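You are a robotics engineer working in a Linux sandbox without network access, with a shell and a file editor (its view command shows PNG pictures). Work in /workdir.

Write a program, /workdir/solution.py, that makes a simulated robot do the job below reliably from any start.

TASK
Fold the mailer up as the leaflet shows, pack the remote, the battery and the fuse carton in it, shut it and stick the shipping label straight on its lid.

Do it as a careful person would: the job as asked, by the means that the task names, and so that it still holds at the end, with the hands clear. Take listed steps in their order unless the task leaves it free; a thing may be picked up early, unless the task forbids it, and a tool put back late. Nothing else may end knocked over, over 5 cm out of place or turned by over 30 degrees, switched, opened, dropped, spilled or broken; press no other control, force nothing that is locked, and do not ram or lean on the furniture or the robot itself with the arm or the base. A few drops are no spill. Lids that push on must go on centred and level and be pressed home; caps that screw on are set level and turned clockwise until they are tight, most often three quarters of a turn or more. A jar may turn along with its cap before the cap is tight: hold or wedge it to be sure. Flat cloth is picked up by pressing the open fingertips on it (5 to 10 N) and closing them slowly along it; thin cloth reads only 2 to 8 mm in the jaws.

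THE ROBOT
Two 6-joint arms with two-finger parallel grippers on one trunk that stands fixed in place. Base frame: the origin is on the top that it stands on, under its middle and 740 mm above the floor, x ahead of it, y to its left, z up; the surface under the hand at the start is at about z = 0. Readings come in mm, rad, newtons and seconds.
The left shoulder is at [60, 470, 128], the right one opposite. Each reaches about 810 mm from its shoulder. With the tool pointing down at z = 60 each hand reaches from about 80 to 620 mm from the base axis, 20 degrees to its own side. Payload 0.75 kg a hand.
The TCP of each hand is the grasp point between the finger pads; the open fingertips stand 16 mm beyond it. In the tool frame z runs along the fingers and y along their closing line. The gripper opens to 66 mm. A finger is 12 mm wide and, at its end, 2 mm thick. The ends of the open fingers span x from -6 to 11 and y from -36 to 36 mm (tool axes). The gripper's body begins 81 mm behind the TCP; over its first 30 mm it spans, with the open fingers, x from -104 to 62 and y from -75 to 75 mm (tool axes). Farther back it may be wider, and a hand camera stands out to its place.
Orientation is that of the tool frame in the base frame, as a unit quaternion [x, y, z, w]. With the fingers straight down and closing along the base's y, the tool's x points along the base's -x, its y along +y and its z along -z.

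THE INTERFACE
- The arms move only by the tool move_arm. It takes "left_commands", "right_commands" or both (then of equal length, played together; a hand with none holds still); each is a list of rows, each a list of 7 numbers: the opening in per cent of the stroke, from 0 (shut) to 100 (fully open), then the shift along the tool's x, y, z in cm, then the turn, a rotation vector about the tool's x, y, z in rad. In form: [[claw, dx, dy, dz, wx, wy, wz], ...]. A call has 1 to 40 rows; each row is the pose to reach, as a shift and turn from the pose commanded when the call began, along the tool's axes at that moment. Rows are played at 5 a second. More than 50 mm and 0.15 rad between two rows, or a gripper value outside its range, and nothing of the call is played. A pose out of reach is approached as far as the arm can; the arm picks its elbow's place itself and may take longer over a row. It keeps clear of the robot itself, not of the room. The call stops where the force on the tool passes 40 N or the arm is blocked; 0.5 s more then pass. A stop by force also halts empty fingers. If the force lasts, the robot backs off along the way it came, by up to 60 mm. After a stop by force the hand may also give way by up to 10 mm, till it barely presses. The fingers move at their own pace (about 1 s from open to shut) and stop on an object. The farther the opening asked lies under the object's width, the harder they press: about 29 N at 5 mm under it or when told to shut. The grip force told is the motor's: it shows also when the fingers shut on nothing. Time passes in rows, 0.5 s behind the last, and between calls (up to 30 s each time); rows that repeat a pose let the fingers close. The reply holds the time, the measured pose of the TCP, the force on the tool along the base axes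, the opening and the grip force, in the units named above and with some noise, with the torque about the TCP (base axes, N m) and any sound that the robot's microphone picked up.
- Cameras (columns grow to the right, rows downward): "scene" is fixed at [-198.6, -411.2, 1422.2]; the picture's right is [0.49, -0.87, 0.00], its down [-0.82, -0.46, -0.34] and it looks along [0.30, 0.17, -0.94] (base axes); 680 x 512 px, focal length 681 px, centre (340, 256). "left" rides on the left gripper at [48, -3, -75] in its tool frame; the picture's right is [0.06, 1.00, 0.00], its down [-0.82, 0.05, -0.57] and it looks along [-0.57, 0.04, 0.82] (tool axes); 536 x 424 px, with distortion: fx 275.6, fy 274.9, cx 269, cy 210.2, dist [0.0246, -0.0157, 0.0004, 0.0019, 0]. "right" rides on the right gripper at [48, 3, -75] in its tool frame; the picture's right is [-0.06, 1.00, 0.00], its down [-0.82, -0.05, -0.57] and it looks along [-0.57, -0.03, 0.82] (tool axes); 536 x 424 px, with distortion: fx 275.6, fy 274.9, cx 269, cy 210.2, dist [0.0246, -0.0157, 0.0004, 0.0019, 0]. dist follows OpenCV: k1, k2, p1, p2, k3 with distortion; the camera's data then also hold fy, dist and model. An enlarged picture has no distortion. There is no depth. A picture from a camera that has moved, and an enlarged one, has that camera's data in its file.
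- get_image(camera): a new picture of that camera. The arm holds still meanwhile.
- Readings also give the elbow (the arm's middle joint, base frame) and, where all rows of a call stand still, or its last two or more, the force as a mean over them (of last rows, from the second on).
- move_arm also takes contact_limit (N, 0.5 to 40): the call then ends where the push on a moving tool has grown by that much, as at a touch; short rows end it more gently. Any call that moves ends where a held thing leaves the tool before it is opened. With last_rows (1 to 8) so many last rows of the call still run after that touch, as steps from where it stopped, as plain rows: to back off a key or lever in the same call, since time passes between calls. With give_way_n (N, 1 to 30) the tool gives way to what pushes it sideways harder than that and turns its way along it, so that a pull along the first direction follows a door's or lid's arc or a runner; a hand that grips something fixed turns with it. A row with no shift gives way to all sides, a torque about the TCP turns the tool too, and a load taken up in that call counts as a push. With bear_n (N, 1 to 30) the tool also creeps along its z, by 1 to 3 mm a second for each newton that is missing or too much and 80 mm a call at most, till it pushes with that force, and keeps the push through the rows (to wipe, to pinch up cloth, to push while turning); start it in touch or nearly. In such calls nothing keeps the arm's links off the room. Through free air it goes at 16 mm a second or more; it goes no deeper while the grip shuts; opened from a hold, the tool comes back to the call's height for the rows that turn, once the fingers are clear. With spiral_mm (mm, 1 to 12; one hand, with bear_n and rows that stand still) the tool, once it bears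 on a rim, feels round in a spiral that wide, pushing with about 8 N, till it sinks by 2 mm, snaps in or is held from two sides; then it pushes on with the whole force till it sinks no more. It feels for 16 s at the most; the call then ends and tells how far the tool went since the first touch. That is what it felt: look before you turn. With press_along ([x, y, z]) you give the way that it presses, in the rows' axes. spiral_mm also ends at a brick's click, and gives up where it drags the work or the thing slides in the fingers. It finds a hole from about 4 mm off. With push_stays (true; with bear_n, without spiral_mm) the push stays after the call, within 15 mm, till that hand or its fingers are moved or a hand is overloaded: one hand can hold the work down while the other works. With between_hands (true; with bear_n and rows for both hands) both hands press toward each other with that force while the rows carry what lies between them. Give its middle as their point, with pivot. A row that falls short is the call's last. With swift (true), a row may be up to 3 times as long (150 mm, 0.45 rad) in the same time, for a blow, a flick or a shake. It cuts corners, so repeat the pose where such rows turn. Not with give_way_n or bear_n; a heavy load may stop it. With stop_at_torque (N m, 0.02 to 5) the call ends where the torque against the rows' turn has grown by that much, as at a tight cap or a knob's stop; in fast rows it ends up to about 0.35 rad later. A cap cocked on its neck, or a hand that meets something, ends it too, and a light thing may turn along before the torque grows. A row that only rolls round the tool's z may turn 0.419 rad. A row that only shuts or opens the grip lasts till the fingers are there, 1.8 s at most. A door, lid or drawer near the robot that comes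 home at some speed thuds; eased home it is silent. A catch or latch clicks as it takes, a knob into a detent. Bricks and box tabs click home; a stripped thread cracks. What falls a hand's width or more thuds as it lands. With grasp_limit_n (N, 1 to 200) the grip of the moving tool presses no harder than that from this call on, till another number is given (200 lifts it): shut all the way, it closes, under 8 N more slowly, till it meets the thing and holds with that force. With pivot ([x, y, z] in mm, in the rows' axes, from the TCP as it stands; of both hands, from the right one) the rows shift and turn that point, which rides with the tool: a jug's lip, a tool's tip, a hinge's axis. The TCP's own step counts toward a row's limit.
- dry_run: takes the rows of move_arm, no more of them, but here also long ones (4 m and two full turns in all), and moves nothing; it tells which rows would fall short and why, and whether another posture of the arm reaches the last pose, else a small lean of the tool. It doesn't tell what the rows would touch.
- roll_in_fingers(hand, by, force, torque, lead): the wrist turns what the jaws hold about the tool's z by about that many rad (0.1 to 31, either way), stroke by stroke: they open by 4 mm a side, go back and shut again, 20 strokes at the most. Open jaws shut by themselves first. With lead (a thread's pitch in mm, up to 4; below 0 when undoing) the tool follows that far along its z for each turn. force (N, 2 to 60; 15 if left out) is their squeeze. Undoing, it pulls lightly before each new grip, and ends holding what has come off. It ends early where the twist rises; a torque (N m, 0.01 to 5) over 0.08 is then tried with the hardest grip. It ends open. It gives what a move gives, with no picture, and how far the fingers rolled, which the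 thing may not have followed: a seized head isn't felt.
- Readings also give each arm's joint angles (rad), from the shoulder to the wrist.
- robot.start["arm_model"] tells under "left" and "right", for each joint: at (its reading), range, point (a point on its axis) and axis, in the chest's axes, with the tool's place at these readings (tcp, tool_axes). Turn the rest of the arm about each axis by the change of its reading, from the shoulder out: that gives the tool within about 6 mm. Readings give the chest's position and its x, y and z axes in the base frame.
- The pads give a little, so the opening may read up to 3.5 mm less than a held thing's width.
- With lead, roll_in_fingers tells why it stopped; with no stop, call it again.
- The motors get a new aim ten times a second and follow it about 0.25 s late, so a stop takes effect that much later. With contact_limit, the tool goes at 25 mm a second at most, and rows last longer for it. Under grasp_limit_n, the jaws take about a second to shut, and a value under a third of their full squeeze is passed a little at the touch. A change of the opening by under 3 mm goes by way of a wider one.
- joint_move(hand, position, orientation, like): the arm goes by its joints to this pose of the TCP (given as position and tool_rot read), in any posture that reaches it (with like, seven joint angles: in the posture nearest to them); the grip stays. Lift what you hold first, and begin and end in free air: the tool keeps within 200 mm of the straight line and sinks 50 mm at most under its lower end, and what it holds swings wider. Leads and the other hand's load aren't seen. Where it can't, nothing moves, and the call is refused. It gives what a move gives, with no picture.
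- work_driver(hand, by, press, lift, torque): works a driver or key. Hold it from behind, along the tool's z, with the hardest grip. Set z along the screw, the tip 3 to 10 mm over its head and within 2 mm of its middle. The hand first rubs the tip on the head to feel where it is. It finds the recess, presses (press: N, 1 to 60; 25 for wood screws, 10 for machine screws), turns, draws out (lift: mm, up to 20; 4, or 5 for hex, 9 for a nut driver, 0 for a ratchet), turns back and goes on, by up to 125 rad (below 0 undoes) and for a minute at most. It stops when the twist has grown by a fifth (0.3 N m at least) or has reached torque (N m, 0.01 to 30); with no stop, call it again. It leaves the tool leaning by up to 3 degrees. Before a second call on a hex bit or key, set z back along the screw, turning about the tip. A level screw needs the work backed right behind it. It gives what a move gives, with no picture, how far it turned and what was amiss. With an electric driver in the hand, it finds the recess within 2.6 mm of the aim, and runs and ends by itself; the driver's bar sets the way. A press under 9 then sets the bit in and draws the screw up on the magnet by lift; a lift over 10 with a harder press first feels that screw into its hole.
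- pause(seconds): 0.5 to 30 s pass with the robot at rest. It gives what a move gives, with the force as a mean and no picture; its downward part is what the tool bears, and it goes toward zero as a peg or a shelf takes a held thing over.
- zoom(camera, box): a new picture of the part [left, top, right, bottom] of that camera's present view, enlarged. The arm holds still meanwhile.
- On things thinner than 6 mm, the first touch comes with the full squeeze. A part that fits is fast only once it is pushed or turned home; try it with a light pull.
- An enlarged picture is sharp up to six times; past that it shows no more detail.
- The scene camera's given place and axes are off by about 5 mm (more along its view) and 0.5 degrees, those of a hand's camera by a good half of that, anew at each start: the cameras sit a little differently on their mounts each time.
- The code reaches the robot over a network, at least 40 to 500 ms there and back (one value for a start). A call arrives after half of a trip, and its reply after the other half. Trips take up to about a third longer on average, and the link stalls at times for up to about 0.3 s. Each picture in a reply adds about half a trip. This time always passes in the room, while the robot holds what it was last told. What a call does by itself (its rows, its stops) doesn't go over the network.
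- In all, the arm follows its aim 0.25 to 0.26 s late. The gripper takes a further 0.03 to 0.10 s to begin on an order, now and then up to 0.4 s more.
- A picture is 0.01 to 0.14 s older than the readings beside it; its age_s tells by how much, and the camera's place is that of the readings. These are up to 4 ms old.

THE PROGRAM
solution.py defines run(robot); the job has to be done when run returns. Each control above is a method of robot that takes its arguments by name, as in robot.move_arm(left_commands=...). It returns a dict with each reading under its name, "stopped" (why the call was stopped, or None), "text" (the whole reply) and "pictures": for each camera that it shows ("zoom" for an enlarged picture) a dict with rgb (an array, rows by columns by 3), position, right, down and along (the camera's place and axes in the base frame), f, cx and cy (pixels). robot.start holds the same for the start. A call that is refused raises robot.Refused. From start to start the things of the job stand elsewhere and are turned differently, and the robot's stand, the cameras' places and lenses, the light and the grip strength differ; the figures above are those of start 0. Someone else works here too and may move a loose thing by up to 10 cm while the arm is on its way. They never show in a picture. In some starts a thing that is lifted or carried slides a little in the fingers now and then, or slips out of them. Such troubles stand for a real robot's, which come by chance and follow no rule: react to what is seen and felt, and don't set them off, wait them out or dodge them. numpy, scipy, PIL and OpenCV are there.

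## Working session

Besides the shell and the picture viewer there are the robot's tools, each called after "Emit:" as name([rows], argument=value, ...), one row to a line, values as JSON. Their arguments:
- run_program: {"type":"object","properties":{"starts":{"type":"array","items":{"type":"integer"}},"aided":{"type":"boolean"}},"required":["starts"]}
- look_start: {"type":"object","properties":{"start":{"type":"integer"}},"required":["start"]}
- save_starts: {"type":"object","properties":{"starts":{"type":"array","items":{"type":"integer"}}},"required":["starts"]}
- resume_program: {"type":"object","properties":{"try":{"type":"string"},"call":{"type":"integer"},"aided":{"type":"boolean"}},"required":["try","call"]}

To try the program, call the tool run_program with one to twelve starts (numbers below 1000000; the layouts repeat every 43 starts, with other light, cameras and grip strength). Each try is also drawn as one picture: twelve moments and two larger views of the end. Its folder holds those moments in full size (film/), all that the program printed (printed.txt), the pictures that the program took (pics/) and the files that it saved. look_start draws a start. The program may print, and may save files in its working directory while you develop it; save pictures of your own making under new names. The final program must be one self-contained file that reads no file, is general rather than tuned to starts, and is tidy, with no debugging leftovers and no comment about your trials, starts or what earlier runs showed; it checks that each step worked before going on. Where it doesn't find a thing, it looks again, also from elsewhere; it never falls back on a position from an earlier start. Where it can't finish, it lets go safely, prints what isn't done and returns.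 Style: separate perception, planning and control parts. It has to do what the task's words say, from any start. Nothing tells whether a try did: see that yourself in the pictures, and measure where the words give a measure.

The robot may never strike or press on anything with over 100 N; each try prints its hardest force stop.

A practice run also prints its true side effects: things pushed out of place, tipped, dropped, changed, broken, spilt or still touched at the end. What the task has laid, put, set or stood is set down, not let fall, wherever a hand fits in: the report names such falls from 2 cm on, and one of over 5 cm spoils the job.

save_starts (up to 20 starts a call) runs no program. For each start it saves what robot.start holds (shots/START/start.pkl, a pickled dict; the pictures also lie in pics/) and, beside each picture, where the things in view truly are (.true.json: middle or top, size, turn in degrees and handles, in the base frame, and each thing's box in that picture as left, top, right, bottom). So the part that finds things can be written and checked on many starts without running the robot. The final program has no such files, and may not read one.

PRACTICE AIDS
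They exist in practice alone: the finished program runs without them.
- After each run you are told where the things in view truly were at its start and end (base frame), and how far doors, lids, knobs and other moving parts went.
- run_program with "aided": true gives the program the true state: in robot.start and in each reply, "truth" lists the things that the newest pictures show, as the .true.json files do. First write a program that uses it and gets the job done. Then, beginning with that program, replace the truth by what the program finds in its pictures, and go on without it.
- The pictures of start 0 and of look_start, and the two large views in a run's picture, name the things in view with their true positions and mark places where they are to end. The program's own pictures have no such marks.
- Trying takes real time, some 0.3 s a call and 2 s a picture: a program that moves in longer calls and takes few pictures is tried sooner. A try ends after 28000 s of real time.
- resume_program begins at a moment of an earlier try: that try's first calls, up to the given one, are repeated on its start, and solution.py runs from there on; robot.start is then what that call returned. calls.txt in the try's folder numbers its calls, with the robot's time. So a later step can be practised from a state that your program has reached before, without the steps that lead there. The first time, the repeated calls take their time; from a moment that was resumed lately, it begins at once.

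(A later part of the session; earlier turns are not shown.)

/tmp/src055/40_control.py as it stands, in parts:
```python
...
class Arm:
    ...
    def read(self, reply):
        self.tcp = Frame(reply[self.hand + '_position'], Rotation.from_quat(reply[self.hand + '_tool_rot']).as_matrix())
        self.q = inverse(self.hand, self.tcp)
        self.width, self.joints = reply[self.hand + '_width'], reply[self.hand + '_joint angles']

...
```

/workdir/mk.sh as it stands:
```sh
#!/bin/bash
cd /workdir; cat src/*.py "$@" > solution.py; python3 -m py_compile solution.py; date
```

```bash
cd /workdir && cat src/36_handling.py
```

```text
# ---- Looking round, and handling the items and the label
SURVEY = [way((250, -150, 260), (5, 0), -90, STROKE), way((165, 0, 165), (25, -20), -35, STROKE), HOME,
          way((160, 40, 160), (15, 15), 35, STROKE), way((270, 70, 270), (5, 0), 90, STROKE)]
CLOSE_SURVEY = [way((150, -30, 100), (20, -25), -35, STROKE), way((135, 40, 90), (3, -6), -6, STROKE),
                way((160, 130, 120), (15, 28), 35, STROKE), way((190, 20, 100), (31, 5), 0, STROKE), HOME]
WIDE_SURVEY = [way((u, v, 285), camera=camera, opening=STROKE)
               for u, v, camera in ((250, -150, -90), (420, 60, -90), (200, -120, 45), (270, 70, 90))]
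FAR_LOOK, CLOSE_LOOK = 170, 90
LEANS = 10, 19


def near_shoulder(hand, goal, height):
    """A way on the line from the shoulder to the goal, close enough in for the arm to swing round freely."""
    out = (goal.frame.p - SHOULDER[hand])[:2]
    return Way(Frame((*(SHOULDER[hand][:2] + unit(out) * np.clip(np.linalg.norm(out), 270, 330)), height), goal.frame.R), goal.opening)


def with_mailer(room, mailer):
    points = mailer.frame(mailer.points())
    for name, low, high in (('walls', 12, 80), ('lid', 80, 260)):
        some = points[(points[:, 2] > low) & (points[:, 2] <= high)]
        if len(some):
            room = room.adding(name, map_discs(some, 6), some[:, 2].max())
    return room


def item_grip(name, lean):
    return way((0, 0, 6), (0, -lean), 90, ITEMS[name][0] + 16)


def spare(room, hand, ways):
    """The mm to spare for a hand that may come close to things."""
    return min(room.gaps(swept({hand: ways})).min() - 3, reach_slack({hand: ways})[0])


def best_item_grip(room, name, item, ready=None):
    """The hand for an item, the item's frame turned to suit it, its lean, and the mm to spare. A ready hand is favoured."""
    def merit(option):
        hand, frame, lean, slack = option
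        return (min(slack, 16) + min(slack, 60) / 30 - lean / 3 - np.linalg.norm(item.p - SHOULDER[hand]) / 100
                + 7 * (hand == ready and frame is item))

    return max(((hand, frame, lean, spare(room.without(name), hand, [item_grip(name, lean).but(up).placed(frame) for up in (0, 40)]))
                for hand, frame, lean in product(HANDS, (item, item @ HALF_TURN), LEANS)), key=merit)


def pushes(name, item, hand, quarter, length):
    """Ways in which shut fingers push an item along one of its axes, each with how much it is to be avoided."""
    along, (x, y, _) = (item.R @ rot_z(quarter * np.pi / 2))[:, 0], SHOULDER[hand] - item.p
    for lean, camera, aside in product((-36, -20, 5, 22, 38), (90, 0, -90), (0, -12, 12)):
        start = item.p - along * ITEMS[name][quarter % 2] / 2 + 5 * UP + aside * np.cross(along, UP)
        yield ([way(start + along * by + UP * up, unit((x, y)) * lean, np.arctan2(y, x) / DEG + camera)
                for by, up in ((-12 - abs(lean) / 2, 45), (-12 - abs(lean) / 2, 0), (length - 5, 0), (length - 15, 45))],
               10 + abs(lean) / 10 + abs(aside))


def tugs(name, item, quarter, length):
    """As pushes, for pinching an item by one end and drawing it along."""
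    (width, long, _), end = ITEMS[name], 2 - quarter
    for lean, camera in product((15, 35), (90, -90)) if quarter % 2 else ():
        yield ([way((0, end * (long / 2 - 11 + by), 7 + up), (0, end * lean), camera, width + wider).placed(item)
                for by, up, wider in ((0, 45, 14), (0, 0, 14), *[(0, 0, -5)] * 4, (length, 0, -5), *[(length, 0, 14)] * 4, (length, 45, 14))],
               lean / 10)


def nudges(room, name, item):
    """Moves that bring an item toward where it can be gripped, as (merit, hand, ways, its frame by then), the best first."""
    options, others = [], room.without(name)
    for quarter, length in product(range(4), (60, 110)):
        moved = item.shifted(length * (item.R @ rot_z(quarter * np.pi / 2))[:, 0])
        gain = min(best_item_grip(room, name, moved)[3], 30) - length / 10
        free = others.gaps(moved(along_edges(rectangle(ITEMS[name]), 10)[0])).min()
        for hand in HANDS:
            for ways, drawback in (*pushes(name, item, hand, quarter, length), *tugs(name, item, quarter, length)):
                slack = spare(others, hand, ways)
                options.append((gain + 3 * min(slack, free, 6) + min(slack, 25) - drawback, hand, ways, moved))
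    return sorted(options, key=lambda option: -option[0])


def best_viewpoint(room, hand, point, height, camera):
    """A way from which the hand's camera sees the point clear of the fingers, turned as nearly as can be as asked."""
    def viewpoint(bearing, lean):
        R = hand_axes(unit((SHOULDER[hand] - point)[:2]) * lean, bearing)
        return Way(Frame(point + R @ (0.1 * height + 12, 0, -height), R), STROKE)

    def merit(option):
        return min(room.slack({hand: [viewpoint(*option)]})[0], AMPLE) - abs(option[0] - camera) / 30 - abs(option[1]) / 10

    return viewpoint(*max(product(camera + np.arange(-180, 180, 30), (0, 15, 30, -15, -28)), key=merit))


def parking_place(room, name, hand, item, lean, wanted):
    """A frame for an item that is clear of the points where room is wanted, and can be got to in a straight line."""
    here = pose_of(item)
    poses = here + corners(np.arange(-300, 301, 20), np.arange(-300, 301, 20), np.arange(-60, 61, 30) * DEG)
    others, outline = room.without(name), along_edges(rectangle(ITEMS[name]), 20)[0]
    ways = {hand: [item_grip(name, lean)]}
    clear = Room().adding('wanted', map_discs(wanted, 12), 100).gaps(carried(outline, poses)).min(1)
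    slack = [others.slack(ways, poses, outline), clear - 20]
    slack += [others.slack({hand: [item_grip(name, lean).but(40)]}, here + (poses - here) * share, outline + UP * 40) + 10
              for share in (0.25, 0.5, 0.75)]
    score = np.minimum(np.min(slack, 0), 20) - np.linalg.norm((poses - here) * (1, 1, 40), axis=1) / 25
    return on_table(*poses[score.argmax()])


def packing_place(name, packed):
    """An item's frame in the box: as far as can be from those in it already, or on top of them if there is no room."""
    half = ITEMS[name][0] / 2
    places = np.arange(half - 75, 76 - half)
    spans = [frame(rectangle(ITEMS[other]))[:, 0] for other, frame in packed.items()]
    gaps = np.min([200 - places, *(np.maximum(span.min() - places, places - span.max()) - half for span in spans)], 0)
    return Frame((places[gaps.argmax()], 2, CARD + ITEMS[name][2] * (gaps.max() < 0)))


def leaves_room_for_flap(name, item):
    return item.p[1] - ITEMS[name][1] / 2 > -48.5


def grip_in_box(name, item):
    """The grip on an item that has fallen into the box, and where along the item that is."""
    item = item if np.cos(item.yaw) > 0 else item @ HALF_TURN
    (u, v, _), opening = item.p, ITEMS[name][0] + 14
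    tilt = -np.sign(u) * np.interp(abs(u) + opening / 2, (56, 72), (0, 10)) * DEG
    along = Frame((0, np.clip(-v, -12, 12), 0))
    return item_grip(name, LEANS[0]).but(opening=opening).placed(item @ along @ Frame(UP * (CARD + 9 * abs(tilt)), rot_y(tilt))), along


def packing_ways(name, hand, lean, place):
    """The ways into the box, down to the place, and out. Near a side wall the hand tilts, so that its fingers clear it."""
    (u, v, _), (width, length, _) = place.p, ITEMS[name]
    tilt = -np.sign(u) * np.interp(abs(u) + width / 2, (52, 75), (0, 18)) * DEG
    put = item_grip(name, lean).but(opening=width - 5).placed(place @ Frame(UP * (0.5 + abs(np.sin(tilt)) * width / 2), rot_y(tilt)))
    over = [Way(Frame(p, put.frame.R), put.opening) for p in ((0.6 * u, -55, 114), (0.6 * u, v, 104))]
    way_in = [way((200, -70, 125), (5, -12), 90, put.opening).on_side_of(hand), *over]
    down = [put.placed(Frame((-0.3 * u, 0, 26))), put.but(8), put]
    # A long item goes against the back wall, to leave room for the tuck flap.
    down.append(put.placed(Frame((0, 7 * (length > 80), 0))))
    loose = down[-1].but(opening=width + 6).placed(Frame((9 * tilt, 0, 0)))
    return way_in, down, [w.but(opening=loose.opening) for w in (loose, down[0], *way_in[::-1])]


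LABEL_SPOT = 15, 187, 0
LABEL_GRIPS = {(bend, s * skew, camera) for (bend, skew), s, camera in
               product(((52, 0), (60, 0), (55, 25), (54, 35), (52, 45), (51, 55), (50, 65), (35, 65)), (1, -1), (0, 180))}


def label_pinch(skew):
    """Where on the label the fingers pinch, turned so that the hand comes from -y."""
    return on_table(12 * np.sin(skew * DEG), FEEDER_LIP - 5 - 6 * abs(np.sin(skew * DEG)), skew * DEG)


def peel_label(bend, skew, camera):
    """Ways in the label's frame: to its free end, under it to bend it up and pinch it, and off the feeder."""
    lip = Frame((0, FEEDER_LIP, 0))
    pinch = lip @ Frame(R=rot_x(-bend * DEG)) @ lip.inverse() @ label_pinch(skew) @ way((0, 0, 0), (0, -90), camera).frame
    _, y, z = pinch.p

    def lower_tip(y, z, opening, aside=0):
        return Way(Frame(vec(pinch.p[0] + aside, y, z) + rot_x(-bend * DEG) @ UP * opening / 2, pinch.R), opening)

    before, aside = (-39, 34 * np.sign(skew)) if abs(skew) > 50 else (-50, 0)
    # The finger meets the label going straight up: any push along the flat label would shoot it back over the feeder.
    return ([lower_tip(before, height, 63, aside) for height in (65, -19)],
            [lower_tip(-31, -19, 63), lower_tip(-31.5, -10, 56), lower_tip(-31, z - 7, 48), lower_tip(y - 6, z - 2, 40)]
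            + [lower_tip(y, z, opening) for opening in (30, 22, 14, 7, 0, 0)],
            [lower_tip(y + 10, z + 21, 0), lower_tip(y + 35, z + 76, 0)])


def draw_label(hand, label, place):
    """Ways in which shut fingers draw a label that has slid back on the feeder to its place."""
    x, y, _ = SHOULDER[hand] - place.p
    start, end = (way(frame((0, 10, 0)), unit((x, y)) * 10, np.arctan2(y, x) / DEG + 180) for frame in (label, place))
    return [start.but(40), start.but(8), start, start.but(push=-4 * UP), end.but(push=-4 * UP), end, end.but(60)]


def show_label(hand, skew, camera):
    """The way that shows the held label to the other hand, and the frame in which the label should then be."""
    in_hand = (label_pinch(skew) @ way((0, 0, 0), (0, -90), camera).frame).inverse()
    ways = [way((20, 0, 170), (18, 0), bearing).on_side_of(hand) for bearing in (70, -70)]
    shown = min(ways, key=lambda w: (w.frame @ in_hand).R[0, 2] * SIDE[hand])
    return shown, shown.frame @ in_hand


OFF_LID = way((200, 0, 150), (25, 5), -90)


def label_place(angles):
    """The label's frame on the shut lid, in the mailer's frame."""
    return Frame(panel_frame('lid', angles)(LABEL_SPOT))


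def lay_label(plan, target, held_at, camera):
    """Lets the label's far end touch the lid and lays it back. The helper pins it, while the finger peels off its glue."""
    free, sideways = LABEL[1] / 2 - held_at.p[1], (target @ held_at).R[0, 1]

    def lower_tip(z, ahead, slope, opening=0):
        # The label bends only across its length, however it is held.
        R = rot_x(-slope) @ held_at.R @ hand_axes((0, -90), camera)
        z = max(z, 6 - min(np.concatenate(both_fingers(FINGER[:8], 0)) @ R[2]))
        point = held_at.p * (1, 1, 0) + (0, z * np.tan(first / 2) + ahead - 6, z) + rot_x(-slope) @ UP * opening / 2
        return Way(target @ Frame(point, R), opening).on_side_of(plan.hand)

    first, laid, last = (vec(48, 48, 56) + vec(14, 32, 36) * sideways ** 2) * DEG
    touching = free * np.sin(first)
    pin = way(target((0, 20, -1)) * (-SIDE[plan.hand], 1, 1) + (14, 0, 0), (40, 16), -90)
    way_in = [OFF_LID, pin.placed(Frame((60, 0, 32))), pin.but(26)]
    plan.go([lower_tip(free + 45, -25, first)], way_in[:2])
    plan.go([lower_tip(touching + 10, -5, first)], learn=0.4)
    plan.go([lower_tip(touching, 0, first), lower_tip(0.6 * touching, 1.5, first), lower_tip(0, 4, laid)], speed=40)
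    plan.go(helper=way_in[2:])
    plan.hold(pin, 14)
    plan.go([lower_tip(0, 4, slope, opening) for slope, opening in ((laid, 8), (laid, 16), (last, 24))]
            + [lower_tip(9, -38, last, 24), lower_tip(38, -60, last, 24)], speed=40)
    plan.go([lower_tip(70, -80, last, 24), lower_tip(130, -110, first, 24)])
    plan.go(helper=[pin, *way_in[::-1]], speed=FAST)


def press_label(plan, angles):
    """Dabs the label down all over, while the helper holds the lid beside it."""
    def dab(u, v, up=0, force=0):
        return way(target((u, v, up)) * (SIDE[plan.hand], 1, 1), (20, 0), 90, push=-UP * force)

    target = label_place(angles)
    pin = way((68, target.p[1], target.p[2] - 1), (40, 16), -90)
    plan.go([OFF_SIDE.but(20), dab(0, 30, 60)], [OFF_LID, pin.but(30)])
    plan.hold(pin, 14)
    plan.go([dab(0, 30, 12)], learn=0.3)
    plan.go([dab(u, v, *how) for v, u in product(np.linspace(34, -34, 8), (-15, 15))
             for how in ((7, 0), (0, 0), (-1, 7), (-1, 7), (7, 0))], speed=150)
    plan.done.add('label pressed')
    plan.leave([dab(15, -34, 50), OFF_SIDE.but(20)], [pin, pin.but(30), OFF_LID])


def clear_of_box(ways):
    return (np.abs(np.concatenate([w.frame(GRIPPER_WIRE) for w in ways])) - (99, 66, 75)).max(1).min()


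def hands_apart(plan):
    """About the least gap between the hands at the ends of a plan's moves."""
    now, gaps = {hand: HOME.on_side_of(hand) for hand in HANDS}, []
    for ways, _ in plan.moves:
        now.update({hand: some[-1] for hand, some in ways.items()})
        gaps.append(np.linalg.norm(now['left'].points()[:, None] - now['right'].points(), axis=-1).min())
    return min(gaps)


def label_plan(mailer, hand, grip, turns, slip=Frame()):
    plan, (_, skew, camera) = Plan(hand), grip
    lay_label(plan, label_place(mailer.angles) @ on_table(0, 0, turns * np.pi), slip @ label_pinch(skew), camera)
    return plan


def laying_slack(room, plan, poses):
    return min(room.slack(plan.ways(), poses).max(), hands_apart(plan) - 15, clear_of_box(plan.ways()[plan.hand]), AMPLE)


def label_options(room, label, mailer, movable=False):
    """Ways to take the label and stick it on, as (merit, hand, grip, half turns on the lid), the best first."""
    options, around, poses = [], with_mailer(room, mailer), STATIONS[::37] if movable else pose_of(mailer.frame)[None]
    for hand, grip in product(HANDS, LABEL_GRIPS):
        near, pinch, off = ([w.placed(label) for w in ways] for ways in peel_label(*grip))
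        slack = min(around.without('feeder').slack({hand: near + pinch[-1:] + off})[0],
                    around.gaps(np.concatenate([w.frame(GRIPPER_WIRE) for w in near + pinch])).min() - 8)
        for turns in (0, 1) if slack > -30 else ():
            least = min(slack, laying_slack(room, label_plan(mailer, hand, grip, turns), poses))
            options.append((least - max(grip[0] - 55, 0) / 2 - abs(grip[1]) / 8 - 2 * turns, hand, grip, turns))
    return sorted(options, reverse=True)


def last_steps(room, mailer, items, label):
    """As coming_steps, for all that follows the folding: shutting, labelling and packing."""
    shut = mailer.changed(on_table(*BEST_STATION), {'back': 90, 'lid': 90, 'tuck': 90})
    options = label_options(room, label, shut, movable=True)
    choices = [[label_plan(shut, *option[1:]).ways() for option in options if option[0] > options[0][0] - 2.5]]
    for name, item in items.items():
        hand, _, lean, _ = best_item_grip(room, name, item)
        choices.append([{hand: packing_ways(name, hand, lean, packing_place(name, {}))[0]}])
    steps = list(coming_steps(mailer.changed(done=['packed', 'label laid'])))
    return steps[:1] + [(some, mailer.points()) for some in choices if some] + steps[1:]
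```

```bash
cd /workdir && cat src/40_control.py
```

```text
# ======================================================================
# Control
# ======================================================================
class Blocked(Exception):
    """A force, or the end of their reach, stopped the hands."""


class CannotGoOn(Exception):
    """The job can't be finished."""


def sag(q):
    """How far the arm's own weight draws its joints from their commands."""
    upper, fore, bend = q[1] + CRANK, q[1] + q[2], q[4]
    hand = rot_y(fore) @ rot_z(q[3]) @ rot_y(bend)
    return vec(0, 15 * np.sin(upper) + 11.7 * np.sin(fore) + 1.6 * hand[0, 2], 7.5 * np.sin(fore) + 1.8 * hand[0, 2],
               -8.3 * np.sin(fore) * hand[1, 2], -5 * hand[2, 0], 0) / 1000


class Arm:
    """Turns true hand frames into commands, allowing for the joints' errors, friction and give."""
    PLAY = vec(2.8, 16, 9.2, 3.3, 4, 3.3) / 1000
    STIFFNESS = vec(170, 270, 320, 65, 200, 50) * 1000
    ENDS = vec(-3.03, -1.79, 0.05, -3.03, -1.81, -3.03), vec(3.03, 1.21, 3.08, 3.03, 2.18, 3.03)

    def __init__(self, hand, reply):
        self.hand, self.model = hand, ArmModel(hand)
        self.read(reply)
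        self.mount = self.told_mount = (self.tcp @ Frame(TIP)).inverse() @ View(reply['pictures'][hand]).frame
        self.sent, self.adrift = self.tcp, True
        self.aim = Way(self.frame, min(self.width, STROKE))
        self.wanted, self.lean, self.bias = self.q, np.zeros(6), np.zeros(6)

    def read(self, reply):
        self.tcp = Frame(reply[self.hand + '_position'], Rotation.from_quat(reply[self.hand + '_tool_rot']).as_matrix())
        self.q = inverse(self.hand, self.tcp)
        self.width, self.joints = reply[self.hand + '_width'], reply[self.hand + '_joint angles']

    @property
    def frame(self):
        return self.model.frame(self.q)

    def command(self, way):
        q = self.model.angles(way.frame)
        give = np.zeros(6)
        if way.push.any():
            here = forward(self.hand, q)(TIP)
            levers = np.array([forward(self.hand, q + d)(TIP) - here for d in np.eye(6) * 1e-4]) / 1e-4
            give = levers @ way.push / self.STIFFNESS
        pressing_in_place = way.push.any() and np.allclose(q, self.wanted, atol=1e-6)
        self.lean = np.clip(self.lean + (q - self.wanted) / 0.0015, -1, 1) * (not pressing_in_place)
        self.wanted = q
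        return forward(self.hand, np.clip(q + self.lean * self.PLAY + give - sag(q) - self.bias, *self.ENDS))

    def camera(self, q):
        return self.model.frame(q) @ self.model.camera_turn @ self.mount

    def by_joints(self, ways, room):
        """The same ways with others between them, so that each joint turns evenly."""
        route = [self.aim]
        for goal in ways:
            ends = route[-1].frame, goal.frame
            a, b = map(self.model.angles, ends)
            count = int(np.abs(b - a).max() / 0.14) + 2
            for q, z in zip(np.linspace(a, b, count)[1:-1], np.linspace(ends[0].p[2], ends[1].p[2], count)[1:-1]):
                frame = self.model.frame(q)
                route.append(room.cleared(Way(frame.shifted(UP * max(z - frame.p[2], 0)), goal.opening)))
            route.append(goal)
        return route[1:]

    def rest(self):
        """The command that leaves the joints where they are, with no pull against their friction."""
        self.lean = np.zeros(6)
        return self.command(self.aim)

    def rows(self, commands):
        steps = [(self.sent.inverse() @ w.frame, np.clip(w.opening / STROKE, 0, 1) * 100) for w in commands]
        return [[float(x) for x in (claw, *step.p / 10, *rot_vector(step.R))] for step, claw in steps]


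ROW_LIMITS = vec(49, 0.146)


def step_size(a, b, limits):
    step = a.frame.inverse() @ b.frame
    return max(vec(np.linalg.norm(step.p), np.linalg.norm(rot_vector(step.R))) / limits)


def rows_between(last, goal, limits):
    return max(1, int(np.ceil(max(step_size(last[hand], goal[hand], limits) for hand in HANDS) - 0.02)))


class Rig:
    """Both arms, the cameras and the microphone."""

    def __init__(self, robot):
        self.robot, self.clicks, self.room = robot, 0, Room()
        self.arms = {hand: Arm(hand, robot.start) for hand in HANDS}
        self.scene = View(robot.start['pictures']['scene'])

    def __getitem__(self, hand):
        return self.arms[hand]

    def commands(self, ways, speed, turn):
        """Each hand's commanded frame and opening, row by row."""
        rows, legs = [], max(map(len, ways.values()), default=1)
        for i in range(legs):
            last = {hand: self[hand].aim for hand in HANDS}
            goal = {hand: ways[hand][i] if i < len(ways.get(hand, ())) else last[hand] for hand in HANDS}
            count = rows_between(last, goal, (speed / 5, turn / 5))
            eased = [count - 0.45, count - 0.13] if i == legs - 1 and rows_between(last, goal, (9, 0.04)) > count else []
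            for k in vec(*range(1, count), *eased, count) / count:
                rows.append({})
                for hand, arm in self.arms.items():
                    a, b = last[hand], goal[hand]
                    arm.aim = Way(a.frame.toward(b.frame, k), b.opening, a.push + (b.push - a.push) * k)
                    rows[-1][hand] = Way(arm.command(arm.aim) if hand in ways else arm.rest(), b.opening)
        return rows

    def within_limits(self, rows):
        """The row last sent and these, with others between them where a step is longer than the robot takes."""
        fine = [{hand: Way(self[hand].sent, 0) for hand in HANDS}]
        for row in rows:
            last, parts = fine[-1], rows_between(fine[-1], row, ROW_LIMITS)
            fine += [{hand: Way(last[hand].frame.toward(w.frame, (i + 1) / parts), w.opening) for hand, w in row.items()}
                     for i in range(parts)]
        return fine

    def anchor(self, arm):
        """Rows count from the last command, which isn't told at the start or after a call has ended early. This sets it anew."""
        with suppress(self.robot.Refused):
            reply = self.robot.joint_move(hand=arm.hand, position=arm.sent.p.tolist(), like=arm.joints,
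                                          orientation=Rotation.from_matrix(arm.sent.R).as_quat().tolist())
            arm.read(reply)
            arm.adrift = bool(reply['stopped'])

    def play(self, rows):
        """Plays the rows. Where a call ends early for a harmless reason, the next one takes up from there."""
        while rows:
            for arm in self.arms.values():
                if arm.adrift:
                    self.anchor(arm)
            rows = self.within_limits(rows)
            reply = self.robot.move_arm(**{hand + '_commands': self[hand].rows([row[hand] for row in rows[1:41]]) for hand in HANDS})
            self.clicks += (reply.get('heard') or '').count('click')
            let_go = re.search(r'stopped in row (\d+).*left the tool', reply['text'])
            short = re.findall(r'(left|right) hand out of reach.*?row (\d+).*?short by ([\d.]+) mm and ([\d.]+) rad', reply['text'])
            played = max(1, int(let_go[1]) - 1) if let_go else int(short[0][1]) if short else min(40, len(rows) - 1)
            missed = {hand: max(vec(float(shift), float(turn)) / ROW_LIMITS) for hand, _, shift, turn in short}
            for hand, arm in self.arms.items():
                arm.read(reply)
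                before, last = rows[played - 1][hand], rows[played][hand]
                share = min(missed.get(hand, 0) / max(step_size(before, last, ROW_LIMITS), 1e-6), 1)
                arm.sent = arm.tcp if reply['stopped'] else last.frame.toward(before.frame, share)
                arm.adrift |= bool(reply['stopped'] or short)
            if (reply['stopped'] and not let_go) or max(missed.values(), default=0) > 0.45:
                for arm in self.arms.values():
                    arm.wanted, arm.aim = arm.q, Way(arm.frame, arm.aim.opening)
                raise Blocked(reply['stopped'] or 'a pose is out of reach')
            rows = rows[played + 1:]

    def move(self, ways, speed=160, turn=0.68, learn=0, wait=0, by_joints=False, till_clicks=np.inf, within=np.inf):
        """Takes the hands through their ways together, at mm and rad a second; learns that share of the final error."""
        if self.clicks >= till_clicks:
            return
        if by_joints:
            ways = {hand: self[hand].by_joints(some, self.room) for hand, some in ways.items()}
        if len(ways) == 1:
            self.make_way(*ways, *ways.values())
        self.play(self.commands(ways, speed, turn))
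        for arm in map(self.arms.get, ways):
            if np.linalg.norm(arm.frame.p - arm.aim.frame.p) > within:
                raise Blocked(f'the {arm.hand} hand missed its place')
            if not arm.aim.push.any():
                arm.bias += learn * np.clip(arm.q - arm.wanted, -0.015, 0.015)
        if wait:
            self.play(self.commands({}, speed, turn) * int(wait * 5))

    def make_way(self, hand, ways):
        """Swings the other arm outward, if it stands by where this one has to go."""
        other = self[OTHER[hand]]
        if other.aim.frame.p[2] > 240 and arms_meet(hand, ways, other.aim):
            shoulder = Frame(SHOULDER[other.hand])
            aside = other.aim.placed(shoulder @ on_table(0, 0, 0.8 * SIDE[hand]) @ shoulder.inverse())
            self.play(self.commands({other.hand: other.by_joints([near_shoulder(other.hand, aside, 270)], self.room)}, FAST, 0.73))

    def perform(self, moves, frame=Frame()):
        """Makes the moves and tells whether all were made. Blocked hands that have pushed on nothing yet go back as they came."""
        trail = [{hand: [self[hand].aim] for hand in HANDS}]
        try:
            for ways, how in moves:
                placed = {hand: [w.placed(frame) for w in some] for hand, some in ways.items()}
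                self.move(placed, **how)
                trail.append(placed)
            return True
        except Blocked:
            if any(w.push.any() for ways in trail for some in ways.values() for w in some):
                self.let_go()
                return False
        for ways in reversed(trail):
            self.move({hand: some[::-1] for hand, some in ways.items()}, by_joints=True)
        return False

    def has_room(self, hand, ways):
        """Whether the robot would let a hand go through these ways, and a little nearer to its body still."""
        arm = self[hand]
        route = arm.by_joints([near_shoulder(hand, ways[0], 220)], self.room)[::-2][::-1]
        route += [w.placed(Frame(4 * unit((SHOULDER[hand] - w.frame.p) * (1, 1, 0)))) for w in ways]
        rows = arm.rows([Way(forward(hand, arm.model.angles(w.frame)), w.opening) for w in route])
        return "robot's body" not in self.robot.dry_run(**{hand + '_commands': rows})['text']

    def swing(self, hand, *ways, learn=0):
        """Takes one hand through free air, if need be by a detour on which it can turn freely."""
        try:
            self.move({hand: ways}, FAST, 0.73, learn, by_joints=True)
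        except Blocked:
            detour = [near_shoulder(hand, w, max(w.frame.p[2], 170)) for w in (self[hand].aim, ways[0])]
            self.move({hand: [*detour, *ways]}, FAST, 0.73, learn, by_joints=True)

    def let_go(self):
        """Both hands ease off, let go of any card and rise; one by one and away from their shoulders, if that is refused."""
        def rising(hand, out):
            here = Way(self[hand].frame, min(self[hand].width + 12, STROKE) * (self[hand].width > 1))
            clear = here.placed(Frame(out * unit((here.frame.p - SHOULDER[hand]) * (1, 1, 0)))).but(out)
            return [clear] * 3 + [clear.but(max(170 - clear.frame.p[2], 0))]

        try:
            self.move({hand: rising(hand, 0) for hand in HANDS}, 80)
        except Blocked:
            for hand in HANDS:
                with suppress(Blocked):
                    self.move({hand: rising(hand, 20)}, 80)

    def look(self, hand):
        """A view from a hand's camera, with the frame that it truly has."""
        arm = self[hand]
        view = View(self.robot.get_image(camera=hand)['pictures'][hand])
        view.hand, view.q = hand, inverse(hand, view.frame @ arm.told_mount.inverse() @ Frame(-TIP))
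        view.frame = arm.camera(view.q)
        if arm.mount is not arm.told_mount:
            self.hide_fingers(view)
        return view

    def hide_fingers(self, view):
        arm = self[view.hand]
        for finger in both_fingers(FINGER, arm.width):
            view.hide((view.frame @ arm.mount.inverse())(finger))

    def overview(self):
        """The scene camera's view of the table, enlarged."""
        at = self.scene.project(corners((-60, 700), (-600, 600), [0]))
        height, width = self.scene.free.shape
        box = [int(x) for x in (*np.maximum(at.min(0), 0), *np.minimum(at.max(0), (width, height)))]
        return View(self.robot.zoom(camera='scene', box=box)['pictures']['zoom'], self.scene.frame)
```

```bash
cd /workdir && ./mk.sh && cp solution.py /tmp/before_fmt.py && awk 'length>120' solution.py | wc -l; awk 'length>130' solution.py | wc -l; awk 'length>140' solution.py | wc -l; wc solution.py; python3 -c "import black" ; python3 -c "import yapf"; python3 -c "import autopep8"; python3 -c "import pyflakes"; python3 --version; for f in src/10*.py src/20*.py src/25*.py src/30*.py; do awk -v f=$f 'length>120{print substr(f,5,2)":"NR": "$0}' $f; done
```

```text
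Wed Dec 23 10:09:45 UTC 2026
102
34
6
  2495  15676 128092 solution.py
Python 3.13.15
10:251:     return {(name if isinstance(name, str) else (name[0], name[1] * SIDE[hand])): angle for name, angle in angles.items()}
20:27:         self.card = (self.hue > np.where(self.brightness > 90, 0.01, 0.05)) & (self.warmth > 0.06) & (self.warmth < 0.36)
20:51:         return cv2.remap(np.where(self.free, image, np.nan).astype('f4'), at[..., 0], at[..., 1], cv2.INTER_LINEAR, borderValue=np.nan)
20:68:         grey = (np.abs(self.hue) < np.where(self.brightness < 62, 0.1, 0.06)) & (np.abs(self.warmth) < 0.14) & ~self.table
20:106:         cv2.fillPoly(shape, [np.round((outline[:, :2] @ rot_z(yaw)[:2, :2].T / step + half) * 16).astype('i4')], 1, shift=4)
20:108:         match = cv2.filter2D(score.astype('f4'), -1, pattern / np.abs(pattern).sum(), borderType=cv2.BORDER_CONSTANT) - handicap
20:116:     return search(1.0 * view.from_above(view.card, grid) - view.from_above(view.table, grid), grid, BLANK, np.arange(0, 360, 4))
20:120:     return cv2.morphologyEx(mask.astype('u1'), cv2.MORPH_CLOSE, cv2.getStructuringElement(cv2.MORPH_ELLIPSE, (size, size))) > 0
20:144:     """The white patch of the label's size that shows best in any one view, turned so that the feeder is on its +y side."""
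20:153:     return min((frame, frame @ HALF_TURN), key=lambda turned: bare[map_area(feeder_outline(turned))].mean()) if match > 0.77 else None
20:219: SLABS['label'] = Slab(rectangle(LABEL), 0, lambda view: cv2.morphologyEx(view.rgb[..., 2].copy(), cv2.MORPH_CLOSE, np.ones((5, 5))) - 115, 2)
20:283:         level = views[0].sample(brightest if reach > 6 else np.exp(brightest), at[:, None] + offsets[None, :, None] * normal[:, None])
20:328:                 rows.append(weights @ np.r_[expected.p - found.p, 300 * cv2.Rodrigues(expected.R @ found.R.T)[0].ravel()])
25:25:         self.hinge = np.where(self.parents[self.panel] == beside, self.panel, beside * (beside > 0) * (self.parents[beside] == self.panel))
25:69:         gx, gy = (np.array([cv2.Sobel(layer, -1, *order, scale=1 / 8) for layer in layers]) for order in ((1, 0), (0, 1)))
25:74:             self.edginess.append(np.pad((cv2.GaussianBlur(cv2.dilate(strength, np.ones((3, 3))), (0, 0), 1) - 0.45) * view.free, 1))
25:97:         at, ahead = (self.view.project(SHEET.placed(frames, flat + step * SHEET.directions[some], SHEET.panel[some])) for step in (0, 7))
25:128:         self.evidence, self.expected, self.before = [Evidence(view) for view in views], state_of(expected), state_of(before)
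25:137:         return sum(e.overlap(frames) / 8 + (edges and e.edge_match(state, frames)) for e in self.evidence) - 8 * np.log1p(surprise / 8).sum()
25:165:                 return np.concatenate([((view.project(SHEET.placed(frames, flat, panel)) - seen) * normal).sum(1) * weight
25:168:             state = state + least_squares(misfit, np.zeros(len(moves)), x_scale=100, loss='cauchy', f_scale=reach / 4, max_nfev=4).x @ moves
30:27:         return Way(Frame(self.frame.p * MIRROR, MIRROR[:, None] * self.frame.R * (1, -1, 1)), self.opening, self.push * MIRROR)
30:104:     return np.r_[w.points(), np.linspace(SHOULDER[hand], elbow, 6), np.linspace(elbow, w.frame(-TIP - UP * WRIST_TO_TCP), 8)]
30:118:         tcp = Frame(carried(np.array([f.p for f in frames]), poses), rot_z(poses[:, 2:]) @ np.array([f.R for f in frames]))
30:168:     known = clear | map_area(mailer.frame(SLABS['blank'].points), 25) | map_area(feeder_outline(label), 40) | map_discs(BASES, 175)
30:173:     for name, radius, height in (('plates', 117, 25), ('bases', 108, 140), ('shoulders', 96, 200), ('upper arms', 68, 380)):
30:216:     """Rows of poses that take the mailer to the goal, well clear of what is fixed and if possible of the items; the best first."""
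30:232:             return np.r_[np.maximum(30 - fixed.gaps(moved).min(1), 0), 0.1 * np.maximum(30 - loose.gaps(moved).min(1), 0),
30:238:     return [np.c_[carried(-middle[None], poses)[:, 0, :2], poses[:, 2]] for _, poses in sorted(tries, key=lambda t: t[0])]
30:267:     # A fingertip that is pushed outward over the table digs in when it is near its shoulder, the more so the lower it is.
30:281:     tracks = {(nook, s): carried(np.array(NOOKS[nook]) * (s, 1, 1) + UP * lift, path) for nook, s in product(NOOKS, (1, -1))}
30:299:         return tip(hand, i, 1, 3.5 * unit(other[i] - own[i]) + 4.7 * unit(np.gradient(own, axis=0)[i]) * (0 < i < end) - 5 * UP)
30:301:     nooks = max((dict(zip(hands, zip(pair, (s, -s)))) for pair, s, hands in product(NOOK_PAIRS, (1, -1), (HANDS, HANDS[::-1]))), key=merit)
30:318:         moves = [([aside.placed(mailer.frame), grip(0, front, 45, 40), grip(0, front, 0, 40)], dict(speed=FAST, learn=0.3)),
30:321:                  ([grip(-1, 88, 0, 30)], {}), ([grip(-1, 88, 45, 30), aside.placed(on_table(*path[-1]))], dict(speed=FAST))]
30:322:         options.append((room.slack({hand: [w for ways, _ in moves for w in ways]})[0], [({hand: ways}, how) for ways, how in moves]))
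30:327:     """A path to the goal, how far along it the mailer can be taken in one go, and the moves. Each stall lifts the fingertips."""Traceback (most recent call last):
  File "<string>", line 1, in <module>
    import black
ModuleNotFoundError: No module named 'black'
Traceback (most recent call last):
  File "<string>", line 1, in <module>
    import yapf
ModuleNotFoundError: No module named 'yapf'
Traceback (most recent call last):
  File "<string>", line 1, in <module>
    import autopep8
ModuleNotFoundError: No module named 'autopep8'
Traceback (most recent call last):
  File "<string>", line 1, in <module>
    import pyflakes
ModuleNotFoundError: No module named 'pyflakes'
```

```bash
cd /workdir && rm -rf /tmp/src_prefmt && cp -r src /tmp/src_prefmt && cat > tools/lines.py <<'E'
import glob
def relines(prefix, changes):
    """changes: {line or (first,last): text}"""
    f=glob.glob(f'/workdir/src/{prefix}_*.py')[0]; L=open(f).read().split('\n')
    for k,t in sorted(((k if isinstance(k,tuple) else (k,k)),t) for k,t in changes.items())[::-1]:
        L[k[0]-1:k[1]]=t.strip('\n').split('\n')
    open(f,'w').write('\n'.join(L))
E
sed -n '104,110p;151,153p;217,219p' src/20_perception.py; echo ----; sed -n '163,168p' src/25_mailer.py; echo ---; sed -n '230,233p;318,323p' src/30_planning.py; for f in src/33*.py src/36*.py src/40*.py src/50*.py; do awk -v f=$f 'length>120{print substr(f,5,2)":"NR": "$0}' $f; done
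```

```text
    for yaw in yaws * DEG:
        shape = np.zeros((2 * half + 1, 2 * half + 1), 'f4')
        cv2.fillPoly(shape, [np.round((outline[:, :2] @ rot_z(yaw)[:2, :2].T / step + half) * 16).astype('i4')], 1, shift=4)
        pattern = 2 * shape - cv2.dilate(shape, cv2.getStructuringElement(cv2.MORPH_ELLIPSE, (7, 7)))
        match = cv2.filter2D(score.astype('f4'), -1, pattern / np.abs(pattern).sum(), borderType=cv2.BORDER_CONSTANT) - handicap
        x, y, z = grid[np.unravel_index(match.argmax(), match.shape)]
        best = max(best, (match.max(), x, y, yaw, z))
    frame, match = max(map(best_in, views), key=lambda found: found[1])
    bare = np.any([view.from_above(view.table, grid) for view in views], 0)
    return min((frame, frame @ HALF_TURN), key=lambda turned: bare[map_area(feeder_outline(turned))].mean()) if match > 0.77 else None
SLABS = {name: Slab(rectangle(size), size[2], lambda view: 9 - 160 * view.greenness, 2) for name, size in ITEMS.items()}
SLABS['blank'] = Slab(np.c_[BLANK, np.zeros(len(BLANK))], CARD, lambda view: view.redness, 5)
SLABS['label'] = Slab(rectangle(LABEL), 0, lambda view: cv2.morphologyEx(view.rgb[..., 2].copy(), cv2.MORPH_CLOSE, np.ones((5, 5))) - 115, 2)
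----
            def misfit(change):
                frames = SHEET.frames(state + change @ moves)
                return np.concatenate([((view.project(SHEET.placed(frames, flat, panel)) - seen) * normal).sum(1) * weight
                                       for view, flat, panel, seen, normal, weight in pairs] + [change * 0.25])

            state = state + least_squares(misfit, np.zeros(len(moves)), x_scale=100, loss='cauchy', f_scale=reach / 4, max_nfev=4).x @ moves
---
        def misfit(x):
            moved = carried(points, path(x))
            return np.r_[np.maximum(30 - fixed.gaps(moved).min(1), 0), 0.1 * np.maximum(30 - loose.gaps(moved).min(1), 0),
                         0.2 * (np.diff(path(x), axis=0) * (1, 1, 250)).ravel()]
        moves = [([aside.placed(mailer.frame), grip(0, front, 45, 40), grip(0, front, 0, 40)], dict(speed=FAST, learn=0.3)),
                 ([grip(0, 88, 0, 20)], {}), ([grip(0, 88, 0, 0)], {}),
                 ([grip(i, 88, 1, 0) for i in range(len(path))], dict(speed=80, turn=0.25)),
                 ([grip(-1, 88, 0, 30)], {}), ([grip(-1, 88, 45, 30), aside.placed(on_table(*path[-1]))], dict(speed=FAST))]
        options.append((room.slack({hand: [w for ways, _ in moves for w in ways]})[0], [({hand: ways}, how) for ways, how in moves]))
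    return len(path) - 1, max(options, key=lambda option: option[0])[1]
33:27:         return touch('front', (45, -59 - out, 0), {'front': angle}, UP * force, lean=(0, -22), opening=opening, finger=BACKWARD)
33:33:         plan.go([way(edge + (0, v, 0), push=(0, force, -5), **pry) for v, force in ((-6, 0), (0, 0), (1, 18))], brace=0.4, speed=30)
33:39:     rising = [under(a, min(5.5, a / 10), np.interp(a, (60, 100), (66, 36))) for a in np.linspace(25, 140, 7) if a > start]
33:77:     plan.go([under(start)] + [under(a, min(2, a / 25)) for a in np.linspace(start + 17, 151, 10)], brace=0.5, speed=120, wait=6)
33:103:             plan.go([behind(start + 50, 80, 88), behind(start, 72, 88), behind(start, 58, 70), behind(start, 54)], learn=0.3)
33:104:             plan.go([behind(a, force=2.3 * (a > 10)) for a in np.linspace(start + 28, 142, 9)], brace=0.5, speed=70, wait=3)
33:105:             plan.go([behind(a) for a in (125, 106, 86, 65)] + [behind(50, 65, 40), behind(40, 75, 88)], brace=0.5, speed=100)
33:127:     plan.go([under_side(a, 5, u, force, -25) for a, u, force in ((15, 234, 1), (30, 230, 1.5), (45, 228, 1.5), (60, 228, 1.5))],
33:168:         rise += [astride(1, *spot) for spot in ((98, 119, 22, 40, 2, 0), (79, 114, 22, 34, 3, 1), (63, 104, 22, 34, 3, 3),
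33:210:         plan.go([astride(-1, *spot) for spot in ((50, 70, 18, 52), (52, 62, 13, 48), (54, 54, 8, 45), (57, 46, 4, 42), (59, 36, 2, 40))], speed=50)
33:211:     plan.go([astride(-1, *spot) for spot in ((65, 29, 2, 34), (73, 26, 2, 26), (81, 26, 3, 18), (88, 27, 4, 12))], speed=50)
33:219:     """The helper pins the box, by the floor or once packed by a rim, while the worker comes near. Gives its way back."""
33:243:     plan.go([behind(a, 48 * np.sin(a * DEG) + 5 + (160 - a) * 0.3) for a in np.linspace(125, 160, 5)], speed=50, wait=1.5)
33:244:     plan.go([behind(140, 50), behind(120), behind(100), behind(80), behind(60, out=70), behind(40, out=110)], brace=0.5, speed=110)
33:264:     return touch('tuck', (u, 244.5 + out, -1), {'back': back, 'lid': 180 - back - rise, 'tuck': tuck}, UP * force, lean=lean)
33:271:         return way(edge - (0, 22 * np.tan((27 + lean) * DEG) + 1.5 + ahead, 22), (32, lean), push=vec(0, 3.5, -1) * (not ahead))
33:276:     plan.go([on_tuck(rise, bent, np.interp(rise, (0, 90), (42, 50)), (32 + rise / 15, rise / 4 - 10), 2, u=min(rise * 0.66 - 45, 15))
33:278:     plan.go([on_tuck(rise, max(tuck, bent), 48, (32, -12), 6) for rise, tuck in ((2, 20), (3, 40), (5, 60))], brace=1, speed=50, wait=1.5)
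33:279:     plan.go([on_tuck(rise, tuck, 48, (32, -5)) for rise, tuck in ((4, 35), (15, 25), (30, 22), (42, 20))], brace=1, speed=120)
33:281:     plan.go([on_edge(*stage) for stage in ((34, 34, 8), (38, 55, 5), (44, 75, 0), (50, 95, -5), (56, 114, -8))], brace=1, speed=45, wait=1.5)
33:288:     """Folds the tuck flap under and draws it down behind the front wall. Only friction steers the lid, so this goes briskly."""
33:293:     plan.go([at(*stage) for stage in ((-59, 159, -15), (-72, 136, -16, 1), (-57, 121, -18, 3), (-43, 107, -20, 4), (-43, 106, -20, 4),
33:314:     """The leaflet's first step that is still to do and the hands that may do it; None when it is time to pack or to label."""
33:323:         if min(angles[ear, SIDE[hand]] for ear in ('front ear', 'back ear')) < least and angles['outer', SIDE[hand]] < 14:
36:15:     return Way(Frame((*(SHOULDER[hand][:2] + unit(out) * np.clip(np.linalg.norm(out), 270, 330)), height), goal.frame.R), goal.opening)
36:37:     """The hand for an item, the item's frame turned to suit it, its lean, and the mm to spare. A ready hand is favoured."""
36:43:     return max(((hand, frame, lean, spare(room.without(name), hand, [item_grip(name, lean).but(up).placed(frame) for up in (0, 40)]))
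36:53:                 for by, up in ((-12 - abs(lean) / 2, 45), (-12 - abs(lean) / 2, 0), (length - 5, 0), (length - 15, 45))],
36:62:                 for by, up, wider in ((0, 45, 14), (0, 0, 14), *[(0, 0, -5)] * 4, (length, 0, -5), *[(length, 0, 14)] * 4, (length, 45, 14))],
36:67:     """Moves that bring an item toward where it can be gripped, as (merit, hand, ways, its frame by then), the best first."""
36:87:         return min(room.slack({hand: [viewpoint(*option)]})[0], AMPLE) - abs(option[0] - camera) / 30 - abs(option[1]) / 10
36:100:     slack += [others.slack({hand: [item_grip(name, lean).but(40)]}, here + (poses - here) * share, outline + UP * 40) + 10
36:125:     return item_grip(name, LEANS[0]).but(opening=opening).placed(item @ along @ Frame(UP * (CARD + 9 * abs(tilt)), rot_y(tilt))), along
36:129:     """The ways into the box, down to the place, and out. Near a side wall the hand tilts, so that its fingers clear it."""
36:132:     put = item_grip(name, lean).but(opening=width - 5).placed(place @ Frame(UP * (0.5 + abs(np.sin(tilt)) * width / 2), rot_y(tilt)))
36:144:                product(((52, 0), (60, 0), (55, 25), (54, 35), (52, 45), (51, 55), (50, 65), (35, 65)), (1, -1), (0, 180))}
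36:155:     pinch = lip @ Frame(R=rot_x(-bend * DEG)) @ lip.inverse() @ label_pinch(skew) @ way((0, 0, 0), (0, -90), camera).frame
36:193:     """Lets the label's far end touch the lid and lays it back. The helper pins it, while the finger peels off its glue."""
36:254:     return min(room.slack(plan.ways(), poses).max(), hands_apart(plan) - 15, clear_of_box(plan.ways()[plan.hand]), AMPLE)
40:111:             eased = [count - 0.45, count - 0.13] if i == legs - 1 and rows_between(last, goal, (9, 0.04)) > count else []
40:125:             fine += [{hand: Way(last[hand].frame.toward(w.frame, (i + 1) / parts), w.opening) for hand, w in row.items()}
40:130:         """Rows count from the last command, which isn't told at the start or after a call has ended early. This sets it anew."""
40:144:             reply = self.robot.move_arm(**{hand + '_commands': self[hand].rows([row[hand] for row in rows[1:41]]) for hand in HANDS})
40:147:             short = re.findall(r'(left|right) hand out of reach.*?row (\d+).*?short by ([\d.]+) mm and ([\d.]+) rad', reply['text'])
40:185:             self.play(self.commands({other.hand: other.by_joints([near_shoulder(other.hand, aside, 270)], self.room)}, FAST, 0.73))
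40:188:         """Makes the moves and tells whether all were made. Blocked hands that have pushed on nothing yet go back as they came."""
40:221:         """Both hands ease off, let go of any card and rise; one by one and away from their shoulders, if that is refused."""
50:49:         return max(np.linalg.norm(self.rig[hand].aim.frame.p - HOME.on_side_of(hand).placed(station).frame.p) for hand in HANDS)
50:57:         return on_table(*poses[np.argmin(np.linalg.norm((poses - here)[:, :2], axis=1) + np.abs(poses[:, 2] - BEST_STATION[2])
50:64:             self.rig.move({hand: [w.on_side_of(hand).placed(frame)] for hand in HANDS}, FAST, learn=0.4 * (w is not HOME))
50:122:         viewpoint = best_viewpoint(with_mailer(self.room, self.mailer), hand, point, height, camera).but(opening=opening)
50:184:             rig.perform([({hand: [grip.but(35)]}, dict(speed=FAST, learn=0.4, by_joints=True)), ({hand: [grip]}, dict(speed=60, within=8)),
50:195:         options = nudges(with_mailer(self.room, self.mailer), name, self.items[name])[3 * self.tries['nudge the', name]:]
50:201:         self.rig.perform([({hand: [near_shoulder(hand, ways[0], 220), ways[0]]}, dict(speed=FAST, by_joints=True)), ({hand: ways[1:]}, dict(speed=70))])
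50:223:                 place = parking_place(with_mailer(self.room, self.mailer), name, hand, frame, lean, wanted[wanted[:, 2] < 35])
50:249:         """Looks from above for an item that has slipped. If it lies in the box, the hand stays, and is given with the item's frame."""
50:267:         rig.perform([({hand: [grip.but(90), grip.but(30)]}, dict(learn=0.4)), ({hand: [grip]}, dict(speed=40, within=7)),
50:285:         """Gives the item's frame in the box. Whenever it slips from the fingers, it is taken up again from where it lies."""
50:317:             self.clear_items(np.concatenate([*carried(mailer.points(), path), *(swept(ways) for ways, _ in moves), *later]))
50:326:         ways = [w for w in CLOSE_SURVEY if w is HOME or self.room.slack({hand: [w.on_side_of(hand)] for hand in HANDS}, pose)[0] > 0]
50:331:         return max(((fixed.slack(plan.ways(), pose[None])[0], plan) for plan in next_plans(self.mailer)), key=lambda pair: pair[0])
50:399:         """Shows the hand to the other's camera. Gives how the label has slipped in the fingers, or None if it isn't seen."""
50:404:         expected, pinch, view = rig[hand].frame @ shown.frame.inverse() @ expected, label_pinch(grip[1]), rig.look(OTHER[hand])
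50:405:         turned = (expected @ pinch @ on_table(0, 0, by * DEG) @ pinch.inverse() for by in sorted(range(-75, 76, 15), key=abs))
50:413:         found = next(filter(None, (SLABS['label'].fit(view, self.label @ Frame((0, by, 0)), (14, 7, 4)) for by in (0, 15, 30, 45))), None)
```

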